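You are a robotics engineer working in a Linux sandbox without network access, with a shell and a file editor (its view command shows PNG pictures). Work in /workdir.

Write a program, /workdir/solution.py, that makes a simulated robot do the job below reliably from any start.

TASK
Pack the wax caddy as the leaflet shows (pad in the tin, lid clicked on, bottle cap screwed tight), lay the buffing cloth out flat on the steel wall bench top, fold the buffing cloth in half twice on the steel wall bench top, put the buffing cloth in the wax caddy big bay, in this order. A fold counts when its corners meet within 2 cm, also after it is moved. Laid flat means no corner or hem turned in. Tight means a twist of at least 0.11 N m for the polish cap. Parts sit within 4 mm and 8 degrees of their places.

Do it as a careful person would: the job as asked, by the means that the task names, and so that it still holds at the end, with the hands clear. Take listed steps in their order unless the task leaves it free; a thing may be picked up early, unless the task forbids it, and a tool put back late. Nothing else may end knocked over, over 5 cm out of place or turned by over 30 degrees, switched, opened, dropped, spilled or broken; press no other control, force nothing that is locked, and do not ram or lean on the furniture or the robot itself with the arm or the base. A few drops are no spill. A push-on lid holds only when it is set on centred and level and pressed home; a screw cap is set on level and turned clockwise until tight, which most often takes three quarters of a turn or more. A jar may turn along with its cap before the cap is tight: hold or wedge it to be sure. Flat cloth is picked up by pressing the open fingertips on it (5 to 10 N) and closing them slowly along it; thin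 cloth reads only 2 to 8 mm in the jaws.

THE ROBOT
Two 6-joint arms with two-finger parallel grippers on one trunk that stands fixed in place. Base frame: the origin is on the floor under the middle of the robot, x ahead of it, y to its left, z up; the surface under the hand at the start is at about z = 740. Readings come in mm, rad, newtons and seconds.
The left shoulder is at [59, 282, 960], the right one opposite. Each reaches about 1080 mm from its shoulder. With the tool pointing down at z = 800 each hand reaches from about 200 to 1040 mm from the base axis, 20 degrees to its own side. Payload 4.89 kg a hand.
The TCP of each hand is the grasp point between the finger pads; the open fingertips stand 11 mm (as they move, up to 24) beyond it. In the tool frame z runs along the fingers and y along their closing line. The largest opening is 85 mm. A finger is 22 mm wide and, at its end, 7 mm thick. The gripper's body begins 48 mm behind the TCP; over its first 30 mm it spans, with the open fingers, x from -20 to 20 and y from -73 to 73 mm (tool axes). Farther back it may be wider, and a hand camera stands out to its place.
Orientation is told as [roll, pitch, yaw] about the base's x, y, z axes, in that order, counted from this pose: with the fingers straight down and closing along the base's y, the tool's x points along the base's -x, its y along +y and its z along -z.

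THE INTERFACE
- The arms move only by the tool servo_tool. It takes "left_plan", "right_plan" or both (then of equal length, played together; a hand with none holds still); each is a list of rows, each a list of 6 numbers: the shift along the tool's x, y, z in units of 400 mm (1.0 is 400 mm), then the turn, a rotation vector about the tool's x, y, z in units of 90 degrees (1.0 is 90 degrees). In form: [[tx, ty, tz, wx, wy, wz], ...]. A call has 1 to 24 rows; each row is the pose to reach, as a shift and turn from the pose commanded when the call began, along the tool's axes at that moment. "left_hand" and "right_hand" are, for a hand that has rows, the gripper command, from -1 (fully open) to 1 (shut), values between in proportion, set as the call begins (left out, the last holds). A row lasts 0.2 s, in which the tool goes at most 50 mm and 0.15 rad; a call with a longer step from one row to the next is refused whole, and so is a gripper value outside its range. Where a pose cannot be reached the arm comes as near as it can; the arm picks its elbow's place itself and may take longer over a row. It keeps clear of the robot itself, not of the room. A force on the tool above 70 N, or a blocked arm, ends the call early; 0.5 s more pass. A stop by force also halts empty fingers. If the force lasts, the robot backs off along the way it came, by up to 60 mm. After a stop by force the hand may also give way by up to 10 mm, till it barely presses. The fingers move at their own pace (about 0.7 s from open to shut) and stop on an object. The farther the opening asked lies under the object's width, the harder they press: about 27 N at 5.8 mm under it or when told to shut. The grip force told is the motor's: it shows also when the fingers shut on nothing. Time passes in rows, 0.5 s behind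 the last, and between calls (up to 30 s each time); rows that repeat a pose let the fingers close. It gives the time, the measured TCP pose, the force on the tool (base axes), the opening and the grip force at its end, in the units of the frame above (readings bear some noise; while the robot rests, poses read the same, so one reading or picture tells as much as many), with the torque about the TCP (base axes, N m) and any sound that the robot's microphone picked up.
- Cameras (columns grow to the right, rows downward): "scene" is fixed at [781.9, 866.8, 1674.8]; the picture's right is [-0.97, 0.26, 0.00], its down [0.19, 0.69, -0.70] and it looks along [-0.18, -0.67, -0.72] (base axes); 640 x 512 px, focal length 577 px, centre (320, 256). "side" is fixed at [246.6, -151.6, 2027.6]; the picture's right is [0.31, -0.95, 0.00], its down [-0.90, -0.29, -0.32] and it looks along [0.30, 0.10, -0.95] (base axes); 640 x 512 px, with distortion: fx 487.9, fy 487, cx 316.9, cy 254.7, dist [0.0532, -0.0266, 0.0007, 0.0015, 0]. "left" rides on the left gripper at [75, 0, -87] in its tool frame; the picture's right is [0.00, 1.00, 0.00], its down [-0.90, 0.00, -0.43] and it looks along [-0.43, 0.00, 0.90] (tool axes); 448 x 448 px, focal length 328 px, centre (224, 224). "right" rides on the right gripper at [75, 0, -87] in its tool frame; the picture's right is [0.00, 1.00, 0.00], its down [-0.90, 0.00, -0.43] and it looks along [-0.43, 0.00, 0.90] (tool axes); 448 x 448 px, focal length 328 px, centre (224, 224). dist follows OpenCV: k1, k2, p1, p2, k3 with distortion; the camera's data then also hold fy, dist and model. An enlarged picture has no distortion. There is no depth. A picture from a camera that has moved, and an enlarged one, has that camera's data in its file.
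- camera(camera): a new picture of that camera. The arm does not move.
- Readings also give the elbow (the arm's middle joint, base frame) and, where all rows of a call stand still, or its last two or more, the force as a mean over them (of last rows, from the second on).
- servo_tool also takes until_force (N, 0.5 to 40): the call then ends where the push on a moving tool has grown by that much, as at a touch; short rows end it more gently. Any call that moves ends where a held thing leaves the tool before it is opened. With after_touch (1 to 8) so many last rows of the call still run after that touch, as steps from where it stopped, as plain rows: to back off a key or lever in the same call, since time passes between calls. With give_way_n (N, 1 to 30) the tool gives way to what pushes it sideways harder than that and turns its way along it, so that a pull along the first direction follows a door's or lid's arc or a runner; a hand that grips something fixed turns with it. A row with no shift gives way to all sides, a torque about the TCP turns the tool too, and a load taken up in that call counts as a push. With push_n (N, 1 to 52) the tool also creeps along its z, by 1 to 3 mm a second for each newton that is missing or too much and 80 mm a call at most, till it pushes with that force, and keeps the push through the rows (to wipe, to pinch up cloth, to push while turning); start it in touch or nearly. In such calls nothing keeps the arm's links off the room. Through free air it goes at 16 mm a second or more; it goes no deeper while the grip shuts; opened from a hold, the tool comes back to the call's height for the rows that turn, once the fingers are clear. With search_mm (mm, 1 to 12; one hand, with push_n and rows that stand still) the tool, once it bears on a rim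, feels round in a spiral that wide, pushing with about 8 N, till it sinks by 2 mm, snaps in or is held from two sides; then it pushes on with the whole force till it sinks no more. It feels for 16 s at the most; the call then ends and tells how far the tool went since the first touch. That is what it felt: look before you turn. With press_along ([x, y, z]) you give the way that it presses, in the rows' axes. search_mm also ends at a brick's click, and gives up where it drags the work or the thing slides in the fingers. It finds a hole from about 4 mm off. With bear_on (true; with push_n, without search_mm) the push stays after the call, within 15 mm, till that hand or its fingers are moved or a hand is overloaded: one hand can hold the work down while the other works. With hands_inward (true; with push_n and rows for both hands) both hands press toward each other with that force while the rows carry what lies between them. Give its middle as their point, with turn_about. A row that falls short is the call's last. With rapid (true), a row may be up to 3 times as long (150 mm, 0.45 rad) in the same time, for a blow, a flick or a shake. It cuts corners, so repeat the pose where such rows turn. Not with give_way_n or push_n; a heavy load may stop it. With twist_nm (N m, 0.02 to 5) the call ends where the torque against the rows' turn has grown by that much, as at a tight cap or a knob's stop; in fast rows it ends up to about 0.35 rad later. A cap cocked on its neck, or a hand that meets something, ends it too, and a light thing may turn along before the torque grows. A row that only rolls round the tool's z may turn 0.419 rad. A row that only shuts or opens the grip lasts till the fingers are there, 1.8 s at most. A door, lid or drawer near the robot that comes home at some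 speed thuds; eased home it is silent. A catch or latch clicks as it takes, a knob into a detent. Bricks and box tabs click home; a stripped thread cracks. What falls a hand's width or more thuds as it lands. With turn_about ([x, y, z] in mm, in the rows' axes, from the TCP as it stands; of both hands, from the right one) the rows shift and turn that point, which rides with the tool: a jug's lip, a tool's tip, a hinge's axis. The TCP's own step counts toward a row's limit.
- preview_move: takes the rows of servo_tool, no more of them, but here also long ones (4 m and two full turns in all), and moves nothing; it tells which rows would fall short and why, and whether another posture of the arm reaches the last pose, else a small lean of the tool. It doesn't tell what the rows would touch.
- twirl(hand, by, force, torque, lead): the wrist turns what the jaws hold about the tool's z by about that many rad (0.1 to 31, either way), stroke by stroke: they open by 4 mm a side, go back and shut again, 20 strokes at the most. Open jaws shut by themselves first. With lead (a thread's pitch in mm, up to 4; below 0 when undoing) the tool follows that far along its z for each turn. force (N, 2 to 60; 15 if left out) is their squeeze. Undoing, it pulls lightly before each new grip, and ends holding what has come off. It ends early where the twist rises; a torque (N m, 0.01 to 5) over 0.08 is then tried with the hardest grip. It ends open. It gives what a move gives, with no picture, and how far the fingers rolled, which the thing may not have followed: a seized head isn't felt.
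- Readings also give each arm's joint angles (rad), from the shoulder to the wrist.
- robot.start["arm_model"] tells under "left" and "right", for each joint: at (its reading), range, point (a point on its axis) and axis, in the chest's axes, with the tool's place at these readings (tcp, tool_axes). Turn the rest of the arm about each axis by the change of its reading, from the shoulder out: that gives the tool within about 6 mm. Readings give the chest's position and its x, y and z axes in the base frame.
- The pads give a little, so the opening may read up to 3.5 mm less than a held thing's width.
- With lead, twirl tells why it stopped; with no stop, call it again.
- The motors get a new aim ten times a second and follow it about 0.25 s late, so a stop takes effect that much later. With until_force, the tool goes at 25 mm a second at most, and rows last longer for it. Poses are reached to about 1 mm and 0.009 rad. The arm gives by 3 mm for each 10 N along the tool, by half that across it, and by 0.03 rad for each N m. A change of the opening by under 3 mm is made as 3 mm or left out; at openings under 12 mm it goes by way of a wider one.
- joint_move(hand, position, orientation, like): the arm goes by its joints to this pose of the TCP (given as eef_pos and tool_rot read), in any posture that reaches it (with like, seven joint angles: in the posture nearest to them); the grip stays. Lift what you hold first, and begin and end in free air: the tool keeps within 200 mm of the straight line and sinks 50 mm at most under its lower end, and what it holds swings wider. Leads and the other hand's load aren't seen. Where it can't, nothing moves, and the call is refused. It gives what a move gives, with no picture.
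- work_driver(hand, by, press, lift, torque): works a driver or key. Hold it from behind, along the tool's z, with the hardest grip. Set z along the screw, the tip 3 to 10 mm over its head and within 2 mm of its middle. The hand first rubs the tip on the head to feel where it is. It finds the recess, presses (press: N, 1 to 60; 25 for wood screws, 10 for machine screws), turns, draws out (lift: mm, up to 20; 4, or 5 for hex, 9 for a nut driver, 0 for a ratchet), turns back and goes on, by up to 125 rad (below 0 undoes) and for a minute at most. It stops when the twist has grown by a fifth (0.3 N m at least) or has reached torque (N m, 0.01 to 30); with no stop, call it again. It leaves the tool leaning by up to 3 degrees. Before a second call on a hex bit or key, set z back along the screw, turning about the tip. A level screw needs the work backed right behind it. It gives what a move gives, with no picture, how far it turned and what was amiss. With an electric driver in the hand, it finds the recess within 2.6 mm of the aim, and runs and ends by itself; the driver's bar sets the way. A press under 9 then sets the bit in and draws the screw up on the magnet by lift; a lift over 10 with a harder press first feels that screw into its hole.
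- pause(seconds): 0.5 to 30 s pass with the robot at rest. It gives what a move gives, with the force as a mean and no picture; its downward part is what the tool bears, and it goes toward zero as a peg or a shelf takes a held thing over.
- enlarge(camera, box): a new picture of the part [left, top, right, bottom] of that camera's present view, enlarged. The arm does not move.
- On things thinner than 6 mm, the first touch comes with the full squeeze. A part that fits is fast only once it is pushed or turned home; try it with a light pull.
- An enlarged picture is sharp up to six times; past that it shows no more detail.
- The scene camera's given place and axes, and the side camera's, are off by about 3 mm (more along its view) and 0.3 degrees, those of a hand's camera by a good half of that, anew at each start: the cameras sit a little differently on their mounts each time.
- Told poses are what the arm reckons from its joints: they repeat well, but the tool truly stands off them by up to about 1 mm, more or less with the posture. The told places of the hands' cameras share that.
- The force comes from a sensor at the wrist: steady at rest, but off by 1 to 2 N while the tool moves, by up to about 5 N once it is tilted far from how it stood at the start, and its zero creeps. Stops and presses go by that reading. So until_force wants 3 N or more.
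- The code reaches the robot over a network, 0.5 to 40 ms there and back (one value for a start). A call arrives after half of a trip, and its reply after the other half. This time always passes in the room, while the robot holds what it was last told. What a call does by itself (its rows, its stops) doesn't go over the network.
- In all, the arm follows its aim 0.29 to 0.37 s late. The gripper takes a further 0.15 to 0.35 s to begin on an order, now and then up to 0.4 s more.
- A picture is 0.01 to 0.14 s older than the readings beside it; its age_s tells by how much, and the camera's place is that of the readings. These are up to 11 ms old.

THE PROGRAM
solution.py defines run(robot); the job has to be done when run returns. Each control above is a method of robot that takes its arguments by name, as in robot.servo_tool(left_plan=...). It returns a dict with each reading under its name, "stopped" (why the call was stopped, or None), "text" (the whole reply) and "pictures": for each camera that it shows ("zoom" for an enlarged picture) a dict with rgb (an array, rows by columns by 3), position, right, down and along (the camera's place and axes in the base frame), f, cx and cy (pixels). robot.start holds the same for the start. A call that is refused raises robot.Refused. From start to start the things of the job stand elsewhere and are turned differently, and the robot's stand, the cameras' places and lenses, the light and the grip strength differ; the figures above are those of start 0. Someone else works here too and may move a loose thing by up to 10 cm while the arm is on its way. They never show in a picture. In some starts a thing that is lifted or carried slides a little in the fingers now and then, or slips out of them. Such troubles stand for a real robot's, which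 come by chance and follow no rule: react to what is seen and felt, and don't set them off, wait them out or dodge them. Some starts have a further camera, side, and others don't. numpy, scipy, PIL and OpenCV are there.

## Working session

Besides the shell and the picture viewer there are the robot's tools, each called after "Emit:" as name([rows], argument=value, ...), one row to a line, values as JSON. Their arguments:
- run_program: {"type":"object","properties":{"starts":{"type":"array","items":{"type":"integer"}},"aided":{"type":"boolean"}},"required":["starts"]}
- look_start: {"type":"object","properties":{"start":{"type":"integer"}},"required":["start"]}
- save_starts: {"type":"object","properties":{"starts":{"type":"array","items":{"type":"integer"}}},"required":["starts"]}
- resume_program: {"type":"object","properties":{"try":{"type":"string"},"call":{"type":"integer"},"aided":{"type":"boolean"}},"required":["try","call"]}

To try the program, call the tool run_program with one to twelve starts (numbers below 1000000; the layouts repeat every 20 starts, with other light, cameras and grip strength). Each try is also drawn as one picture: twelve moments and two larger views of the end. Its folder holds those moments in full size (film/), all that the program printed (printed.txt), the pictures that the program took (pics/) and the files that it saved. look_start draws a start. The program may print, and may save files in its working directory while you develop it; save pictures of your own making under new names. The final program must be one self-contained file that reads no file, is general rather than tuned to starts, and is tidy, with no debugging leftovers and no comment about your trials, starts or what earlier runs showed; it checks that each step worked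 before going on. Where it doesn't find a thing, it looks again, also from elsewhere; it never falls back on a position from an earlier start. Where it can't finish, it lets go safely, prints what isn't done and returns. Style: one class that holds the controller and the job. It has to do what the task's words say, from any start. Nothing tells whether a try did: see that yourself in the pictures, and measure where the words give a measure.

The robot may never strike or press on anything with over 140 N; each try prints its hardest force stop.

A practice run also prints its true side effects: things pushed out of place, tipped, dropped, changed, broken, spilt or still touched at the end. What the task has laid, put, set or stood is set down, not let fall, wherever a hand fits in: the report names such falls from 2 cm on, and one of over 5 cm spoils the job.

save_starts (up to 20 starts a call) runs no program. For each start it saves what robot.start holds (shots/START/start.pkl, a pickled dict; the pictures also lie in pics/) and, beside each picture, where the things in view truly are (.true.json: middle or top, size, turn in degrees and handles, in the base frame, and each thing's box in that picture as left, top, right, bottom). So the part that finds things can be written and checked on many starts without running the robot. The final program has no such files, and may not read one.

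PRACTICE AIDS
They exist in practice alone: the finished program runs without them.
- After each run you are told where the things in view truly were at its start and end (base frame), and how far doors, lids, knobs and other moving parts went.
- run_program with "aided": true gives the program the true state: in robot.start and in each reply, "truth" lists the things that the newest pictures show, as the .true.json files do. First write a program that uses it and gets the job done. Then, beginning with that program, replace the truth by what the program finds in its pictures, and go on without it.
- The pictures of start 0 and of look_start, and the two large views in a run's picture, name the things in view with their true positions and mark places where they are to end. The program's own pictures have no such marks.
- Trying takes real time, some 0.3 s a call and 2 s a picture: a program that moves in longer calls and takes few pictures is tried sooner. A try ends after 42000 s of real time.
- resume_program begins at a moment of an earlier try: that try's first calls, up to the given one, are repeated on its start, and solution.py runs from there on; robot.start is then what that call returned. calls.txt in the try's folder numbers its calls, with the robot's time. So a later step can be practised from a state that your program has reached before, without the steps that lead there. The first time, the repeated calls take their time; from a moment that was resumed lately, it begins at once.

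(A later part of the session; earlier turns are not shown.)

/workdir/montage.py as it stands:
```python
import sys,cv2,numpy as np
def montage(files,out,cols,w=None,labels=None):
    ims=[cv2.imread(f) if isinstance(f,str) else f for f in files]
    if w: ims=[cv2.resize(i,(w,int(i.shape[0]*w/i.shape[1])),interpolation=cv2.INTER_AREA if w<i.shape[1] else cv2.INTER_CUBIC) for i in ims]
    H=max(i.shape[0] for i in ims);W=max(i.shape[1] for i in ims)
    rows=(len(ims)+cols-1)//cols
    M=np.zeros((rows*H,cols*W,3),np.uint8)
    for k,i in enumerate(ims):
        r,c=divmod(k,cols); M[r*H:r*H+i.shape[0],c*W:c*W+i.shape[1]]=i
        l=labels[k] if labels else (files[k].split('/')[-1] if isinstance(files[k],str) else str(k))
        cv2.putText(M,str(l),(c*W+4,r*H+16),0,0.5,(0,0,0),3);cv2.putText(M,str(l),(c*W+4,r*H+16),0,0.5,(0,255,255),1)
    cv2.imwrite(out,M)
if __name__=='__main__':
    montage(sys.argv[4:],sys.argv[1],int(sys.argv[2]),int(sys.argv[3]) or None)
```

```bash
cd /workdir; cat src/70_fold.py src/90_main.py src/dev.py exps/cloth.py
```

```text
    # -------------------------------------------------------- folding and stowing

    def fold_across(self, middles):
        """Lifts the cloth at both ends of the crease till its halves hang, and lays them down toward the caddy."""
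        near, far = middles[[1, 3]]
        along = self.unit(far - near)
        turn, yaws = self.wrap(self.bearing(along) - QUARTER), (QUARTER, QUARTER)
        ends = far - 12 * along, near + 12 * along
        if not self.pinch({hand: (xy, turn + QUARTER) for hand, xy in zip(HANDS, ends)}, trial=20):
            return False
        hang = (CLOTH - PINCH) / 2
        last = np.array([min(705, self.leaflet[:, 0].min() - 45) - CLOTH / 2, self.work[1] - 56])
        way = [(np.mean(ends, 0), TABLE + hang + 25, turn, yaws)]
        way += [(last + (0, back), TABLE + z, -QUARTER, yaws, (0, -1), lean * STEEP)
                for back, z, lean in ((hang + 150, hang + 25, 0), (hang + 125, hang - 8, 0), (hang + 60, hang - 16, 0.2),
                                      (hang - 20, 0.45 * hang, 0.7), (25, 25, 1), (0, 14, 1))]
        self.abreast(way, np.linalg.norm(ends[0] - ends[1]) + 1, step=25)
        self.say("fold1 laid")  # dev
        return True

    def withdraw(self, opening, shifts):
        """Opens the hands, draws them off the cloth by {hand: shift} and raises them."""
        self.stand(dict.fromkeys(shifts, opening))
        self.follow({hand: [self.pose(hand) + [*shift, 0, 0, 0] + [0, 0, up, 0, 0, 0] for up in (0, 80)]
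                     for hand, shift in shifts.items()}, step=12)

    def view_strip(self, heel):
        """The near and the far open corner of the once folded cloth, or None if its layers do not cover."""
        middle = heel + (CLOTH / 2, CLOTH / 4)
        self.fly({"left": [self.raised("left", 930), self.eye(middle, 400, (0, 90))]}, {"left": 85})
        self.note(self.robot.pause(seconds=0.5))
        pic = self.picture("left", [*middle, TABLE], 200)
        far, near, hinge = (self.outermost(pic, middle + np.sign(way) * (CLOTH / 2, CLOTH / 4), way)
                            for way in DIAGONALS[[0, 1, 3]])
        self.log("STRIP heel", heel, "near", near, "far", far, "hinge", hinge); self.report()  # dev
        if any(xy is None for xy in (far, near, hinge)):
            return None
        return (near, far) if np.hypot(*(far - near)) < CLOTH + 12 and np.hypot(*(far - hinge)) < CLOTH / 2 + 8 else None

    def catch_hem(self, heel, corner):
        """While the right hand lifts the strip by its heel, the left one slips a finger under the near hem, runs
        along that to the open corner and shuts on both layers."""
        def left(x, y, z, opening):
            return self.leaning(heel + (x + opening / 2 * np.cos(STEEP), y), TABLE + z + opening / 2 * np.sin(STEEP),
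                                -QUARTER, (-1, 0), STEEP)

        def right(x, y, z):
            return self.leaning(heel + (x, y), TABLE + z, 0.0, (0, -1), STEEP)
        x, y = corner - heel
        self.fly({"left": [self.at(heel + (-10, 150), 900, -QUARTER)]}, {"left": 44})
        for *place, opening, lifted, step in (
                (-30, 85, 70, 44, (20, 26, 42), 20), (-20, 52, 7.4, 44, (20, 26, 42), 20), (20, 52, 7.4, 44, (20, 26, 42), 10),
                (20, 64, 9, 12, (18, 24, 34), 6), (20 + x / 2, 94, 7.4, 12, (16, 21, 26), 10),
                (21 + x, y - 21, 7.4, 12, (15, 19, 22), 10)):
            self.follow({"left": [left(*place, opening)], "right": [right(*lifted)]}, step=step, turn=0.11,
                        grips={"left": opening})
            self.short({"left": left(*place, opening), "right": right(*lifted)})  # dev
        self.stand({"left": 0})
        self.peek("caught")  # dev
        return self.holds_cloth(*HANDS)

    def swing(self, way, width):
        """Moves the held hem through steps of (x, y, z, lean, twist): the place and lean of the left fingertips
        and the twist of the right hand, which holds it nearer to its edge."""
        self.follow({"left": [self.leaning((x, y), TABLE + z, -QUARTER, (1, 0), lean) for x, y, z, lean, _ in way],
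                     "right": [self.leaning((x - 6 * np.cos(twist), y - width), TABLE + z + 6 * np.sin(twist), -twist,
                                            (0, -1), STEEP) for x, y, z, _, twist in way]}, step=20, turn=0.11)
        x, y, z, lean, twist = way[-1]; self.short({"left": self.leaning((x, y), TABLE + z, -QUARTER, (1, 0), lean), "right": self.leaning((x - 6 * np.cos(twist), y - width), TABLE + z + 6 * np.sin(twist), -twist, (0, -1), STEEP)})  # dev

    def fold_over(self, far):
        """Draws the strip back from the leaflet and lays the held hem over onto the far one; gives the middle of the
        folded cloth."""
        y = self.fingertips("left")[1]
        width = y - self.fingertips("right")[1]
        end = min(far[0] - 40, self.leaflet[:, 0].min() - 150)
        self.swing([(end - 270, y, 20, -0.35, 0.3), (end - 230, y, 83, -0.35, 0.87), (end - 146, y, 133, 0, QUARTER),
                    (end - 85, y, 97, 0.3, 2.0)], width)
        expected = np.array([end, y + 21])
        self.note(self.robot.pause(seconds=0.5))
        seen = self.outermost(self.picture("left", [*expected, TABLE], 70), expected, DIAGONALS[0])
        self.log("FAR expected", expected, "seen", seen); self.report()  # dev
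        end, y = (expected if seen is None else seen - 1) - (0, 21)
        self.swing([(end - 47, y, 50, 0.5, 2.35), (end - 20, y, 13, 0.6, 2.7)], width)
        self.peek("laid")  # dev
        self.withdraw(15, {"left": (26, 0, 6), "right": (0, -24, 6)})
        return np.array([end, y + 21]) - CLOTH / 4

    def fold_twice(self):
        """Folds the flat cloth; gives the middles of its sides, or None if a fold does not measure right."""
        for _ in range(4):
            middles, size = self.gauge("left", self.cloth.mean(0), 210)
            if size.min() < CLOTH - 20:
                return None
            if self.fold_across(middles):
                break
        else:
            return None
        heel, back_off = self.fingertips("right")[:2] - (12, 18), (0, -17, 14)
        held = self.holds_cloth(*HANDS)
        self.withdraw(24, {"left": back_off})
        for _ in range(2):
            corners = self.view_strip(heel) if held else None
            if corners is None:
                break
            if self.catch_hem(heel, corners[0]):
                middles, size = self.gauge("right", self.fold_over(corners[1]), 140)
                return middles if np.abs(size - CLOTH / 2 - 2).max() < self.LEEWAY else None
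            self.withdraw(24, {"left": (-30, 0, 15)})
            held = self.holds_cloth("right")
        self.withdraw(24, {"right": back_off})
        return None

    def stow(self, middles, heel):
        """Takes the folded cloth by the corner where all its layers join, the one nearest to heel, and draws it
        cornerwise over the caddy's rim into the bay; gives where that corner then is."""
        centre = middles.mean(0)
        heel = min(middles + np.roll(middles, 1, 0) - centre, key=lambda xy: np.linalg.norm(xy - heel))
        ahead, forward = self.unit(heel - centre), DIAGONALS[3]
        start, end = heel - 34 * ahead, self.caddy["bay"] + 64 * forward
        if not self.pinch({"right": (start, self.bearing(-ahead))}, trial=15):
            return heel
        turns = [start, end - np.clip((end - start) @ forward, 0, 330) * forward, end]
        tail, way = centre, [self.leaning(start, TABLE + 20, self.bearing(-ahead))]
        for first, second in zip(turns, turns[1:]):
            for xy in np.linspace(first, second, int(np.linalg.norm(second - first) / 20) + 2)[1:]:
                tail = xy + 70 * self.unit(tail - xy)
                z = np.interp(np.linalg.norm(xy - end), (0, 60, 260, 330), (760, 800, 800, 760))
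                way.append(self.leaning(xy, z, self.bearing(tail - xy)))
        self.move("right", *way, self.leaning(end, 750, way[-1][5]), step=25)
        self.say("in bay", ["right"])  # dev
        heel = self.pose("right")[:2] + 34 * forward
        self.unpinch(["right"])
        return heel

    def fold_cloth(self):
        """Lays the cloth flat and folds it, anew if a fold goes wrong; gives the middles of its sides."""
        self.work = np.array([min(760, self.leaflet[:, 0].min() - 45) - 195, max(self.caddy["bay"][1] + 380, 10)])
        while True:
            self.flatten()
            middles = self.fold_twice()
            if middles is not None:
                return middles
            self.log("REFOLD")  # dev

    def stow_cloth(self, middles):
        heel = middles.mean(0) - 100
        for _ in range(3):
            heel = self.stow(middles, heel)
            middles, size = self.gauge("right", self.spot_cloth("right", heel, 310)[1], 140)
            if middles is None or size.max() > 180:
                break
            if np.abs(self.cloth - self.caddy["bay"]).max() < 108:
                return
        raise Unfinished("the cloth does not lie folded in the bay")

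    # ------------------------------------------------------------------- the job

    def let_down(self):
        """Lowers whatever a hand still holds till it bears, and opens the hand."""
        for hand in HANDS:
            if self.state[hand + "_grip_force"] > 2 and self.opening(hand) > 0.7:
                pose = self.pose(hand)
                self.move(hand, self.at(pose, TABLE + 28, pose[5]), step=5, until_force=4)
                self.stand({hand: min(85, self.opening(hand) + 12)})

    def do(self):
        steps = ["pack the caddy", "lay the cloth flat and fold it twice", "put the cloth in the bay"]
        try:
            self.pack_caddy()
            steps.pop(0)
            middles = self.fold_cloth()
            steps.pop(0)
            self.stow_cloth(middles)
            print("The job is done.")
        except (Unfinished, self.robot.Refused) as trouble:
            print(f"Stopped, as {trouble}. Not done: {'; '.join(steps)}.")
            self.let_down()
        for hand in HANDS:
            self.park(hand)


def run(robot):
    WaxKitJob(robot).do()


import time, json
TRUE={'tin':'paste wax tin','pad':'applicator pad','lid':'wax tin lid','bottle':'polish bottle','cap':'polish cap','brush':'detail brush'}
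class Dev(WaxKitJob):
    def __init__(s, robot):
        super().__init__(robot); s.T0=time.time(); s.f=open('log.txt','a'); s.T={}; s.n=0; s.tag='x'; s.note(robot.start)
        if 'left_eef_pos' not in s.state: s.note(robot.pause(seconds=.5))
    def note(s,r):
        for t in r.get('truth') or []: s.T[t['name']]=t
        return super().note(r)
    def log(s,*a):
        np.set_printoptions(precision=1,suppress=True,linewidth=250)
        print('[%4.0f %5.1f]'%(time.time()-s.T0,s.state['t']),*a,file=s.f,flush=True)
    def truth(s,name):
        for t in s.state.get('truth') or []:
            if t['name']==TRUE.get(name,name): return t
    def say(s,tag,hands=HANDS):
        st=s.state
        s.log(tag,*[f"| {h[0]} {st[h+'_eef_pos']} F{st[h+'_contact_force']} o{st[h+'_opening']} g{st[h+'_grip_force']}" for h in hands],(st['stopped'] or '')[:70],[l for l in st['text'].split('\n') if 'heard' in l] or '')
    def picture(s,hand,around=None,half=None):
        import inspect
        pic=super().picture(hand,around,half); s.n+=1
        fr=inspect.stack()[1]; 
        for fr in inspect.stack()[1:]:
            if not fr.function.startswith('<'): break
        name='p%03d_%s_%s'%(s.n,fr.function,str(fr.frame.f_locals.get('name','')).replace(' ',''))
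        d={k:(v.tolist() if isinstance(v,np.ndarray) else v) for k,v in pic.items() if k not in('rgb','image')}
        d.update(truth=s.state.get('truth'),cloth=s.truth('buffing cloth'),known=s.T,hand=hand,pose=s.pose(hand).tolist(),opening=s.opening(hand),t=s.state['t'],around=None if around is None else [float(v) for v in around])
        cv2.imwrite(name+'.png',pic['rgb'][:,:,::-1]); json.dump(d,open(name+'.json','w')); return pic
    def true_at(s,name):
        t=s.truth(name.replace('filled ','')); return t and (t['centre'],t['tilt'])
    def in_hand(s,hand,name): return ''
    def own(s):
        c=s.T.get('buffing cloth'); return None if c is None else np.array(c['own_corners'])
    def viewed(s,corners):
        if not s.truth('buffing cloth'): s.scene()
        c=s.T.get('buffing cloth')
        if c is None: s.log('VIEW %.3f'%s.share(),sorted(round(float(k.doubt),1) for k in corners)[:5]); return
        O=s.own(); f=lambda k:(lambda d:'%.1f%s'%(k.doubt,'T%d'%d.argmin() if d.min()<9 else ''))(np.linalg.norm(O[:,:2]-k.xy,axis=1))
        s.log('VIEW p%d %.3f'%(s.n-4,s.share()),c['lies_open'],c['top_z'],' '.join(f(k) for k in sorted(corners,key=lambda k:k.doubt)[:5]),O.astype(int).tolist())
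    def gauged(s,middles,sizes):
        if not s.truth('buffing cloth'): s.scene()
        O=s.own()
        if O is None: s.log('GAUGE',np.mean(sizes,0)); return
        s.log('GAUGE p%d'%(s.n-1),'size',np.mean(sizes,0),'spread %.0f'%np.linalg.norm(O-O[:,None],axis=2).max(),O.astype(int).tolist(),'mid',np.mean(middles,0).round(1).tolist(),'diff',np.mean(middles[0]-middles[1],0))
    LEEWAY=14
    def report(s):
        if not s.truth('buffing cloth'): s.scene()
        O=s.own()
        if O is not None and s.truth('buffing cloth'): s.log('   true',O.round(1).tolist(),s.T['buffing cloth']['top_z'])
    def short(s,poses):
        for h,p in poses.items():
            e=np.linalg.norm((s.pose(h)-p)[:3]); a=np.abs((s.pose(h)-p)[3:]).max()
            if e>3 or a>.05: s.log('  SHORT',h,round(e),round(a,2),p.round(1),s.state['stopped'])
    def peek(s,name):
        p=s.pose('left'); s.picture('left',p[:3]+s.axes(p)@[0,0,25],80); s.say(name); s.report()
    ACROSS=False; EAGER=False
    def scene(s):
        if s.robot.start.get('truth') is not None: s.note(s.robot.camera(camera='scene'))
    def sweep(s):
        s.survey([]); b=s.caddy['bay']; n={'left':0,'right':0}
        for i in range(10):
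            s.scene(); todo=[s.T[TRUE[k]] for k in ['bottle','brush','tin','lid','pad','cap'] if TRUE[k] in s.T]
            todo=[t for t in todo if b[1]+100<t['centre'][1]<b[1]+790 and t['centre'][2]>735]
            if not todo: break
            t=todo[0]; p=t['centre']; d=t['size'][0]; z=max(747,740+t['size'][2]-25)+s.tip(d); h='left' if p[1]>20 else 'right'
            if t.get('tilt',0)>30: z=747+s.tip(d)
            if s.pose(OTHER[h])[2]<1000: s.park(OTHER[h])
            s.travel(h,s.at(p,880,0),min(85,d+26)); s.move(h,s.at(p,z,0)); s.stand({h:0}); j=n[h]; n[h]+=1
            q=b+([-310+70*(j%3),885-70*(j//3)] if h=='left' else [-320+70*(j%3),-190+70*(j//3)])
            s.fly({h:[s.at(p,890,0),s.at(q,890,0),s.at(q,z+6,0)]}); s.stand({h:min(85,d+20)}); s.fly({h:[s.at(q,900,0)]})
        s.loose={}; s.log('swept',[(k,s.T[TRUE[k]]['centre']) for k in TRUE if TRUE[k] in s.T],b)
ROUNDS=10
def run(robot):
    import traceback,os,re
    k=int((re.findall(r'start(\d+)',os.getcwd()) or [0])[-1]); s=Dev(robot); s.EAGER=bool(k%2); s.ACROSS=bool(k//2%2); s.log('VAR','EAGER'*s.EAGER,'ACROSS'*s.ACROSS)
    try:
        s.sweep(); s.stow_cloth(s.fold_cloth()); s.log('DONE')
    except Exception as e: s.log('FAILED',repr(e),traceback.format_exc()[-600:])
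    for h in HANDS: s.park(h)
```

```bash
cd /workdir; ls runs/046_start82 | head -20; cat runs/046_start82/log.txt | cut -c1-260 | head -90; grep -n -i 'force\|stop' runs/046_start82/calls.txt | head
```

```text
calls.txt
film
film.png
log.txt
p001_survey_.json
p001_survey_.png
p002_survey_.json
p002_survey_.png
p003_survey_.json
p003_survey_.png
p004_survey_.json
p004_survey_.png
p005_survey_.json
p005_survey_.png
p006_survey_.json
p006_survey_.png
p007_survey_.json
p007_survey_.png
p008_survey_.json
p008_survey_.png
[   0   0.0] VAR  ACROSS
[  47  14.3] survey [ 690. -326.] [ 886.7 -132.1  872.   287.7] {}
[ 271  80.3] swept [('tin', [520.0, 559.0, 759.0]), ('pad', [370.0, -516.0, 748.0]), ('lid', [382.0, 487.0, 752.0]), ('bottle', [378.0, 564.0, 784.0]), ('cap', [449.0, 492.0, 748.0]), ('brush', [451.0, 561.0, 778.0])] [ 690. -326.]
[ 298  89.0] VIEW p13 0.297 0.3 794.0 0.5T3 4.3 6.4 7.2T1 8.5 [[849, 439, 741], [905, 379, 760], [717, 322, 742], [752, 449, 741]]
[ 299  89.0] pair 66.0 1
[ 299  89.0] HOIST [752.1 449.8] 0.5
[ 299  89.0] spots {'left': (array([750., 414.]), -4)}
[ 402 100.0] shut | l [750.4, 414.2, 765.5] F[-0.5, 1.0, 6.1] o2.9 g8.5  
[ 424 101.6] trial | l [749.7, 414.1, 822.0] F[-0.1, 0.3, -0.4] o2.9 g8.8  
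[ 582 114.2] trailed [0.7 0.7] | l [713.5, 202.9, 767.3] F[0.2, 0.4, 0.3] o2.9 g8.1  
[ 641 125.4] VIEW p18 0.283 0.28 793.0 0.4T1 2.1T3 8.0 [[720, 175, 741], [552, 122, 742], [572, 131, 744], [743, 223, 741]]
[ 641 125.4] pair 12.7 1
[ 641 125.4] SPREAD
[ 641 125.4] spots {'left': (array([712., 216.]), -96), 'right': (array([617.,  70.]), 52)}
[ 792 137.5] shut | l [707.0, 207.5, 765.6] F[0.6, 1.2, 5.6] o2.9 g6.3 | r [624.1, 79.2, 767.0] F[1.2, 0.1, 5.8] o2.3 g11.9  
[ 816 139.3] trial | l [706.1, 207.2, 831.7] F[0.1, 0.5, -0.1] o2.9 g6.6 | r [624.0, 78.9, 834.0] F[0.0, -0.4, -0.5] o2.0 g11.6  
[ 869 143.7] lifted | l [564.9, 130.8, 1090.6] F[0.2, 0.6, 0.2] o2.9 g6.5 | r [566.7, -21.8, 1090.3] F[0.2, 0.4, -0.2] o2.0 g12.0  
[ 919 148.0] taut 315 | l [565.0, 211.2, 1089.8] F[0.1, -1.8, 0.2] o2.9 g7.0 | r [565.3, -103.5, 1089.8] F[0.6, 2.0, -0.4] o2.0 g11.2 stopped in row 19 (left hand): the force on the tool changed by as muc 
[ 919 148.0] FLING
[ 967 152.2] drawn | l [401.5, 206.6, 819.5] F[0.2, -0.7, -0.2] o2.9 g6.8 | r [402.1, -100.8, 821.0] F[0.9, 1.5, 0.0] o2.0 g11.6  
[1078 168.5] VIEW p23 0.425 0.43 778.0 0.3T2 0.6T3 1.1T0 4.8 8.1 [[485, -26, 741], [368, -48, 747], [514, 85, 741], [407, 251, 741]]
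[1079 168.5] pair 2.0 -1
[1079 168.5] SPREAD
[1079 168.5] spots {'left': (array([415., 222.]), 36), 'right': (array([467.,   1.]), 13)}
[1130 176.2] shut | l [419.7, 203.9, 765.8] F[-0.1, -0.5, 3.8] o2.3 g28.7 | r [464.1, 19.4, 766.3] F[0.1, 0.3, 6.0] o2.3 g28.9  
[1151 178.0] trial | l [419.5, 203.8, 833.2] F[-0.4, -0.2, -0.5] o2.3 g28.8 | r [463.3, 18.5, 832.5] F[0.0, 0.2, -0.3] o2.3 g29.0  
[1186 181.1] lifted | l [566.6, 144.8, 1089.8] F[-0.6, 0.1, -0.5] o2.3 g28.9 | r [565.9, -35.5, 1090.6] F[0.2, 0.1, -0.2] o2.3 g28.9  
[1205 182.7] taut 212 | l [566.3, 160.5, 1089.7] F[-0.2, -1.5, -0.2] o2.3 g28.7 | r [565.1, -51.4, 1090.1] F[-0.1, 1.8, -0.2] o2.3 g29.1 stopped in row 6 (left hand): the force on the tool changed by as much 
[1205 182.7] FLING
[1248 186.6] drawn | l [726.6, 156.6, 836.0] F[-0.7, 0.5, -0.1] o2.3 g29.2 | r [726.1, -47.4, 833.4] F[0.2, -0.1, 0.0] o2.3 g28.5  
[1346 202.3] VIEW p28 0.823 0.83 772.0 0.4T2 0.5T0 0.6T3 4.1T1 5.4 [[780, -91, 741], [524, -67, 752], [544, 222, 741], [763, 203, 741]]
[1346 202.3] HAUL
[1416 219.7] VIEW p33 0.996 0.99 750.0 0.3T2 1.0T3 1.3T0 3.1T1 [[740, -87, 741], [446, -72, 748], [463, 223, 741], [755, 202, 741]]
[1416 219.7] flat? side 290 dent 1 raised 6 True
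[1436 227.2] GAUGE p38 size [298.6 300.8] spread 416 [[740, -87, 741], [446, -72, 748], [463, 223, 741], [755, 202, 741]] mid [[609.8, 212.0], [452.4, 74.7], [591.5, -82.2], [748.4, 56.6]] diff [-0.6 -1.3]
[1436 227.2] spots {'left': (array([736.,  57.]), -3), 'right': (array([464.,  74.]), -3)}
[1565 237.8] shut | l [736.7, 57.0, 765.6] F[0.2, 0.0, 5.8] o2.3 g28.8 | r [465.3, 74.2, 765.8] F[-0.2, 0.5, 6.5] o2.9 g4.2  
[1587 239.0] trial | l [736.5, 57.1, 782.2] F[-0.1, 0.5, -0.1] o2.3 g29.1 | r [464.5, 73.8, 782.3] F[0.4, 0.0, -0.3] o2.9 g3.9  
[1729 248.3] fold1 laid | l [693.6, -20.6, 770.4] F[-2.9, -1.4, -1.3] o2.3 g28.7 | r [419.8, -20.5, 768.6] F[-0.5, -0.2, -0.5] o2.9 g3.7  
[1838 254.6] STRIP heel [407.8 -20.2] near None far [702.  131.8] hinge [705.5 -13.9]
[1838 254.6]    true [[704.0, 129.0, 741.0], [408.0, 128.0, 741.0], [407.0, 131.0, 742.0], [703.0, 129.0, 743.0]] 761.0
[1875 258.3] REFOLD
[1907 267.0] VIEW p41 0.511 0.52 749.0 0.9T2 0.9T0 1.3 2.9 [[704, 129, 741], [408, 128, 741], [407, 131, 742], [703, 129, 743]]
[1908 267.0] pair 2.6 -1
[1908 267.0] SPREAD
[1908 267.0] spots {'left': (array([436., 121.]), 91), 'right': (array([675., 119.]), 90)}
[2071 279.6] shut | l [454.7, 121.2, 766.6] F[-0.2, -0.1, 6.7] o2.9 g5.7 | r [656.5, 120.3, 766.8] F[0.1, 0.3, 6.9] o7.2 g5.0  
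[2104 281.4] trial | l [454.0, 121.4, 832.6] F[-0.5, -0.1, -0.7] o2.9 g5.6 | r [656.8, 119.5, 833.8] F[0.4, 0.2, -0.4] o6.8 g4.1  
[2174 285.6] lifted | l [564.9, 156.5, 1090.6] F[-0.5, 0.1, 0.4] o2.9 g5.6 | r [564.6, -47.5, 1089.5] F[0.5, 0.2, -0.4] o4.4 g28.1  
[2196 286.8] taut 213 | l [564.5, 161.7, 1090.4] F[0.2, -2.0, -0.5] o2.9 g6.1 | r [564.7, -51.7, 1089.5] F[-0.1, 1.6, 0.2] o4.4 g29.0 stopped in row 3 (left hand): the force on the tool changed by as much 
[2196 286.8] FLING
[2268 291.5] drawn | l [726.6, 156.4, 834.7] F[-0.2, 0.2, -0.3] o2.9 g5.0 | r [725.6, -48.7, 834.1] F[0.4, 0.2, -0.1] o4.4 g28.9  
[2399 307.7] VIEW p46 0.443 0.44 761.0 0.9T2 1.5 1.9T0 6.0 6.1 [[780, -85, 741], [801, 72, 741], [772, 195, 741], [772, -86, 742]]
[2399 307.7] pair 4.2 -1
[2399 307.7] SPREAD
[2399 307.7] spots {'left': (array([758., 168.]), -6), 'right': (array([772., -55.]), -7)}
[2501 317.4] shut | l [759.8, 149.4, 765.7] F[-0.2, 0.3, 6.4] o2.3 g25.6 | r [771.7, -37.2, 766.7] F[0.0, -0.7, 7.7] o10.4 g26.7  
[2525 319.2] trial | l [758.9, 149.3, 832.4] F[-0.1, 0.3, -0.2] o2.3 g26.4 | r [771.3, -38.1, 832.4] F[0.6, 0.1, -0.2] o10.4 g27.4  
[2562 322.4] lifted | l [564.9, 142.6, 1090.7] F[0.2, 0.1, 0.0] o2.3 g25.9 | r [564.0, -33.6, 1089.7] F[0.3, -0.3, 0.2] o10.4 g27.1  
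[2580 323.9] taut 202 | l [565.1, 155.1, 1090.1] F[-0.4, -2.3, -0.3] o2.3 g26.1 | r [565.1, -46.4, 1089.5] F[0.4, 2.1, -0.3] o10.4 g27.7 stopped in row 5 (right hand): the force on the tool changed by as muc 
[2580 323.9] EDGE
[2672 331.9] drawn | l [618.6, 152.0, 809.3] F[-0.8, 0.7, 0.2] o2.3 g26.2 | r [620.2, -42.6, 809.9] F[0.0, -0.2, 0.2] o10.4 g26.6  
[2787 348.5] VIEW p51 0.968 0.95 757.0 0.9T0 1.0T2 1.9T3 3.9T1 [[473, -85, 741], [505, 204, 757], [779, 189, 741], [763, -93, 743]]
[2787 348.5] flat? side 277 dent 5 raised 8 True
[2787 348.5] HAUL
[2869 365.6] VIEW p56 0.991 0.99 757.0 0.3T0 0.7T2 2.0T3 4.5 [[393, -86, 741], [425, 205, 757], [711, 183, 741], [687, -98, 742]]
[2869 365.6] flat? side 283 dent 3 raised 12 True
[2869 365.6] HAUL
[2950 382.3] VIEW p61 1.005 1.0 757.0 0.6T0 0.9T3 1.2T2 3.9T1 [[452, -85, 741], [484, 205, 757], [769, 188, 741], [747, -106, 742]]
[2950 382.3] flat? side 288 dent 1 raised 8 True
[2951 382.3] pair 2.1 -1
[2951 382.3] SPREAD
[2951 382.3] spots {'left': (array([757., 161.]), -4), 'right': (array([740., -76.]), -7)}
[3020 391.7] shut | l [755.7, 141.6, 765.5] F[-1.1, 1.5, 6.4] o2.3 g28.8 | r [742.3, -57.8, 765.8] F[0.2, 0.4, 7.1] o2.3 g28.4  
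[3038 393.5] trial | l [755.2, 141.7, 832.0] F[-0.3, -0.1, -0.2] o2.3 g29.1 | r [742.2, -58.2, 831.6] F[0.4, -0.1, -0.3] o2.3 g29.2  
[3069 396.5] lifted | l [564.4, 150.7, 1089.3] F[0.2, 0.1, -0.4] o2.3 g28.5 | r [564.0, -41.8, 1089.0] F[0.4, -0.4, -0.5] o2.3 g28.8  
[3086 397.9] taut 212 | l [564.8, 160.1, 1089.6] F[-0.3, -1.7, -0.2] o2.3 g28.7 | r [563.8, -51.7, 1090.0] F[0.3, 1.8, -0.5] o2.3 g28.8 stopped in row 4 (right hand): the force on the tool changed by as muc 
[3086 397.9] EDGE
[3168 406.0] drawn | l [619.1, 155.8, 809.9] F[-0.6, 0.5, 0.2] o2.3 g28.4 | r [619.1, -46.7, 809.4] F[0.0, -0.2, 0.2] o2.3 g29.4  
[3247 414.1] FAILED Unfinished('the cloth could not be laid flat') Traceback (most recent call last):
  File "solution.py", line 1371, in run
    s.sweep(); s.stow_cloth(s.fold_cloth()); s.log('DONE')
                            ~~~~~~~~~~~~^^
  File "solution.py", line 1277, in fold_cloth
    self.flatten()
    ~~~~~~~~~~~~^^
  File "solution.py", line 1137, in flatten
    raise Unfinished("the cloth could not be laid flat")
<run_path>.Unfinished: the cloth could not be laid flat
```

```bash
cd /workdir; for k in 77 79 80 81 82 83 84 76; do echo == $k; grep -A5 'fold1 laid' runs/046_start$k/log.txt | cut -c1-250; done; head -20 runs/046_start87/calls.txt
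```

```text
== 77
[1601 245.5] fold1 laid | l [689.4, -50.1, 773.7] F[-1.3, 0.1, -2.0] o2.4 g37.2 | r [417.9, -64.2, 769.2] F[-1.2, -1.0, 0.4] o2.8 g4.0  
[1676 250.6] STRIP heel [405.9 -63.9] near None far [698.7 103.5] hinge [711.3 -40.8]
[1676 250.6]    true [[694.0, 94.0, 741.0], [401.0, 83.0, 741.0], [401.0, 87.0, 742.0], [698.0, 101.0, 743.0]] 762.0
[1705 254.5] REFOLD
[1736 263.4] VIEW p41 0.400 0.52 753.0 0.5 2.0T3 2.2 4.3 [[694, 94, 741], [401, 83, 741], [401, 87, 742], [698, 101, 743]]
[1736 263.4] pair 5.5 -1
--
[3130 396.4] fold1 laid | l [689.2, -50.8, 775.4] F[-1.3, -0.1, -1.9] o2.8 g11.5 | r [418.8, -64.3, 768.3] F[-1.3, -1.7, 0.4] o2.4 g37.1  
[3189 401.7] STRIP heel [406.9 -63.9] near None far [695.5  98.6] hinge [710.9 -44.3]
[3189 401.7]    true [[696.0, 98.0, 741.0], [698.0, 91.0, 741.0], [405.0, 82.0, 741.0], [403.0, 84.0, 749.0]] 761.0
[3212 405.6] REFOLD
[3238 414.1] VIEW p64 0.398 0.5 753.0 0.8 1.0T0 2.7 4.5 [[696, 98, 741], [698, 91, 741], [405, 82, 741], [403, 84, 749]]
[3238 414.1] pair 7.1 -1
== 79
[1554 235.1] fold1 laid | l [666.6, -64.4, 770.4] F[2.2, 3.3, -0.8] o2.3 g32.7 | r [394.5, -63.6, 768.5] F[2.6, 0.1, 0.5] o2.3 g29.6  
[1620 239.9] STRIP heel [382.5 -63.3] near None far [680.9  95.7] hinge [683. -57.]
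[1620 239.9]    true [[677.0, 86.0, 751.0], [676.0, 80.0, 741.0], [381.0, 83.0, 741.0], [388.0, 87.0, 744.0]] 762.0
[1644 243.6] REFOLD
[1672 251.4] VIEW p41 0.395 0.51 755.0 0.8 3.4T0 3.7 5.2 [[677, 86, 751], [676, 80, 741], [381, 83, 741], [388, 87, 744]]
[1672 251.4] pair 9.7 -1
--
[2972 383.2] fold1 laid | l [669.1, -64.3, 770.0] F[2.4, 2.9, -0.5] o2.3 g14.1 | r [392.1, -64.6, 768.9] F[2.7, -0.7, 0.8] o2.9 g10.4  
[3023 387.8] STRIP heel [380.1 -64.3] near None far [677.1  93.3] hinge [683.4 -58. ]
[3023 387.8]    true [[674.0, 85.0, 750.0], [676.0, 80.0, 741.0], [382.0, 81.0, 741.0], [384.0, 86.0, 745.0]] 762.0
[3045 391.4] REFOLD
[3069 399.5] VIEW p64 0.397 0.5 754.0 0.7 2.9 3.2T0 5.0 [[674, 85, 750], [676, 80, 741], [382, 81, 741], [384, 86, 745]]
[3070 399.5] pair 9.4 -1
== 80
[1695 270.9] fold1 laid | l [691.6, -47.0, 777.6] F[0.8, -2.5, 1.8] o2.7 g6.1 | r [419.7, -51.6, 775.8] F[3.8, -0.8, 0.0] o2.4 g36.5  
[1755 275.7] STRIP heel [407.7 -51.3] near None far [704.7  96.5] hinge [710.3 -40.1]
[1755 275.7]    true [[702.0, 96.0, 741.0], [704.0, 93.0, 741.0], [409.0, 95.0, 741.0], [408.0, 98.0, 744.0]] 769.0
[1787 279.7] REFOLD
[1818 288.1] VIEW p46 0.395 0.5 754.0 0.6 2.2T1 3.7 5.6 [[702, 96, 741], [704, 93, 741], [409, 95, 741], [408, 98, 744]]
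[1818 288.1] pair 8.1 -1
== 81
[1528 241.0] fold1 laid | l [690.9, -47.9, 775.2] F[1.3, -0.7, 0.3] o2.5 g35.6 | r [420.7, -51.8, 775.4] F[-2.9, 2.4, -0.5] o2.5 g35.6  
[1598 245.8] STRIP heel [408.7 -51.4] near None far [700.8  95.7] hinge [711.3 -39.5]
[1598 245.8]    true [[702.0, 101.0, 741.0], [706.0, 94.0, 741.0], [410.0, 94.0, 741.0], [408.0, 98.0, 743.0]] 768.0
[1624 249.7] REFOLD
[1651 257.9] VIEW p41 0.392 0.51 754.0 0.4 1.3T0 3.2 5.3 [[702, 101, 741], [706, 94, 741], [410, 94, 741], [408, 98, 743]]
[1652 257.9] pair 8.0 -1
--
[3263 422.4] fold1 laid | l [689.5, -50.7, 775.2] F[1.7, -1.3, 0.3] o2.5 g27.4 | r [421.7, -64.4, 769.3] F[-3.2, 2.5, -0.6] o2.5 g35.6  
[3322 427.2] STRIP heel [409.7 -64.1] near None far [696.2  94.9] hinge [714.4 -40.3]
[3322 427.2]    true [[406.0, 86.0, 747.0], [698.0, 98.0, 742.0], [699.0, 92.0, 741.0], [406.0, 81.0, 741.0]] 763.0
[3347 431.0] REFOLD
[3347 431.0] FAILED Unfinished('the cloth could not be laid flat') Traceback (most recent call last):
  File "solution.py", line 1371, in run
== 82
[1729 248.3] fold1 laid | l [693.6, -20.6, 770.4] F[-2.9, -1.4, -1.3] o2.3 g28.7 | r [419.8, -20.5, 768.6] F[-0.5, -0.2, -0.5] o2.9 g3.7  
[1838 254.6] STRIP heel [407.8 -20.2] near None far [702.  131.8] hinge [705.5 -13.9]
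[1838 254.6]    true [[704.0, 129.0, 741.0], [408.0, 128.0, 741.0], [407.0, 131.0, 742.0], [703.0, 129.0, 743.0]] 761.0
[1875 258.3] REFOLD
[1907 267.0] VIEW p41 0.511 0.52 749.0 0.9T2 0.9T0 1.3 2.9 [[704, 129, 741], [408, 128, 741], [407, 131, 742], [703, 129, 743]]
[1908 267.0] pair 2.6 -1
== 83
[1782 269.6] fold1 laid | l [691.3, -45.5, 776.3] F[2.5, 1.1, -2.7] o2.3 g21.0 | r [420.8, -52.2, 774.4] F[1.5, -0.2, -0.2] o2.3 g20.5  
[1863 274.3] STRIP heel [408.9 -51.9] near None far [701.7 103.6] hinge [712.9 -36.5]
[1863 274.3]    true [[700.0, 101.0, 743.0], [703.0, 97.0, 741.0], [408.0, 93.0, 741.0], [408.0, 97.0, 744.0]] 768.0
[1892 278.1] REFOLD
[1923 286.5] VIEW p46 0.393 0.5 754.0 0.3 2.0T0 3.4 5.7 [[700, 101, 743], [703, 97, 741], [408, 93, 741], [408, 98, 743]]
[1923 286.5] pair 9.2 -1
== 84
[1561 239.8] fold1 laid | l [691.9, -21.5, 769.6] F[-1.1, 0.7, -0.2] o2.3 g37.8 | r [421.5, -21.4, 769.3] F[-2.3, 0.5, 0.6] o2.3 g37.4  
[1638 247.1] STRIP heel [409.5 -21. ] near None far [703.7 131. ] hinge [707.2 -12.6]
[1638 247.1]    true [[704.0, 127.0, 744.0], [707.0, 124.0, 741.0], [411.0, 127.0, 741.0], [408.0, 130.0, 744.0]] 763.0
[1663 251.0] REFOLD
[1699 260.3] VIEW p41 0.508 0.52 754.0 1.1T3 1.4T0 4.0 4.6 [[704, 127, 744], [707, 124, 741], [411, 127, 741], [408, 130, 743]]
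[1699 260.3] pair 3.4 -1
== 76
[1535 237.5] fold1 laid | l [645.1, -23.6, 770.0] F[-0.8, 2.3, -3.3] o2.9 g7.7 | r [369.7, -23.3, 768.8] F[-0.9, -0.5, 1.6] o2.4 g16.4  
[1656 244.9] STRIP heel [357.8 -23. ] near [358.5 129. ] far [655.5 129. ] hinge [659.  -23.7]
[1656 244.9]    true [[654.0, 128.0, 746.0], [654.0, 123.0, 741.0], [359.0, 113.0, 748.0], [363.0, 130.0, 746.0]] 762.0
[1818 255.6] slip stop | l [363.3, 69.3, 767.6] F[1.6, -1.5, 2.9] o12.1 g0.0 | r [373.6, -19.7, 782.1] F[-0.7, 0.4, 1.3] o2.4 g16.3 stopped in row 4 (left hand): the held thing left the tool; the comman 
[1876 258.7]   SHORT left 6 0.0 [365.  108.  767.5   0.9  -0.   -1.6] None
[1901 260.1] caught | l [365.0, 102.3, 767.5] F[1.4, -1.1, 2.3] o1.5 g39.5 | r [372.3, -22.0, 777.8] F[-0.7, -0.5, 1.6] o2.4 g16.2  
1 1.7 s servo_tool
2 3.4 s servo_tool
3 3.4 s camera
4 3.5 s camera
5 5.2 s servo_tool
6 5.2 s camera
7 5.3 s camera
8 6.6 s servo_tool
9 6.6 s camera
10 6.7 s camera
11 8.2 s servo_tool
12 8.2 s camera
13 8.3 s camera
14 9.8 s servo_tool
15 9.8 s camera
16 9.9 s camera
17 11.6 s servo_tool
18 11.6 s camera
19 11.7 s camera
20 13.2 s camera
```

```bash
cd /workdir; ls runs/046_start77/*view_strip* runs/046_start82/*view_strip*; python3 montage.py m1.png 3 448 runs/046_start77/p03*_view_strip_.png runs/046_start82/p04*_view_strip_.png runs/046_start76/p0*_view_strip_.png runs/046_start79/p04*_view_strip_.png runs/046_start84/p04*_view_strip_.png; cat runs/046_start82/printed.txt | head; ls runs/046_start82 | grep -v '^p0'
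```

```text
runs/046_start77/p040_view_strip_.json
runs/046_start77/p040_view_strip_.png
runs/046_start77/p063_view_strip_.json
runs/046_start77/p063_view_strip_.png
runs/046_start82/p040_view_strip_.json
runs/046_start82/p040_view_strip_.png
calls.txt
film
film.png
log.txt
pics
printed.txt
solution.py[ WARN:0@0.014] global loadsave.cpp:275 findDecoder imread_('runs/046_start77/p03*_view_strip_.png'): can't open/read file: check file path/integrity
Traceback (most recent call last):
  File "/workdir/montage.py", line 14, in <module>
    montage(sys.argv[4:],sys.argv[1],int(sys.argv[2]),int(sys.argv[3]) or None)
    ~~~~~~~^^^^^^^^^^^^^^^^^^^^^^^^^^^^^^^^^^^^^^^^^^^^^^^^^^^^^^^^^^^^^^^^^^^^
  File "/workdir/montage.py", line 4, in montage
    if w: ims=[cv2.resize(i,(w,int(i.shape[0]*w/i.shape[1])),interpolation=cv2.INTER_AREA if w<i.shape[1] else cv2.INTER_CUBIC) for i in ims]
                                   ^^^^^^^
AttributeError: 'NoneType' object has no attribute 'shape'
```

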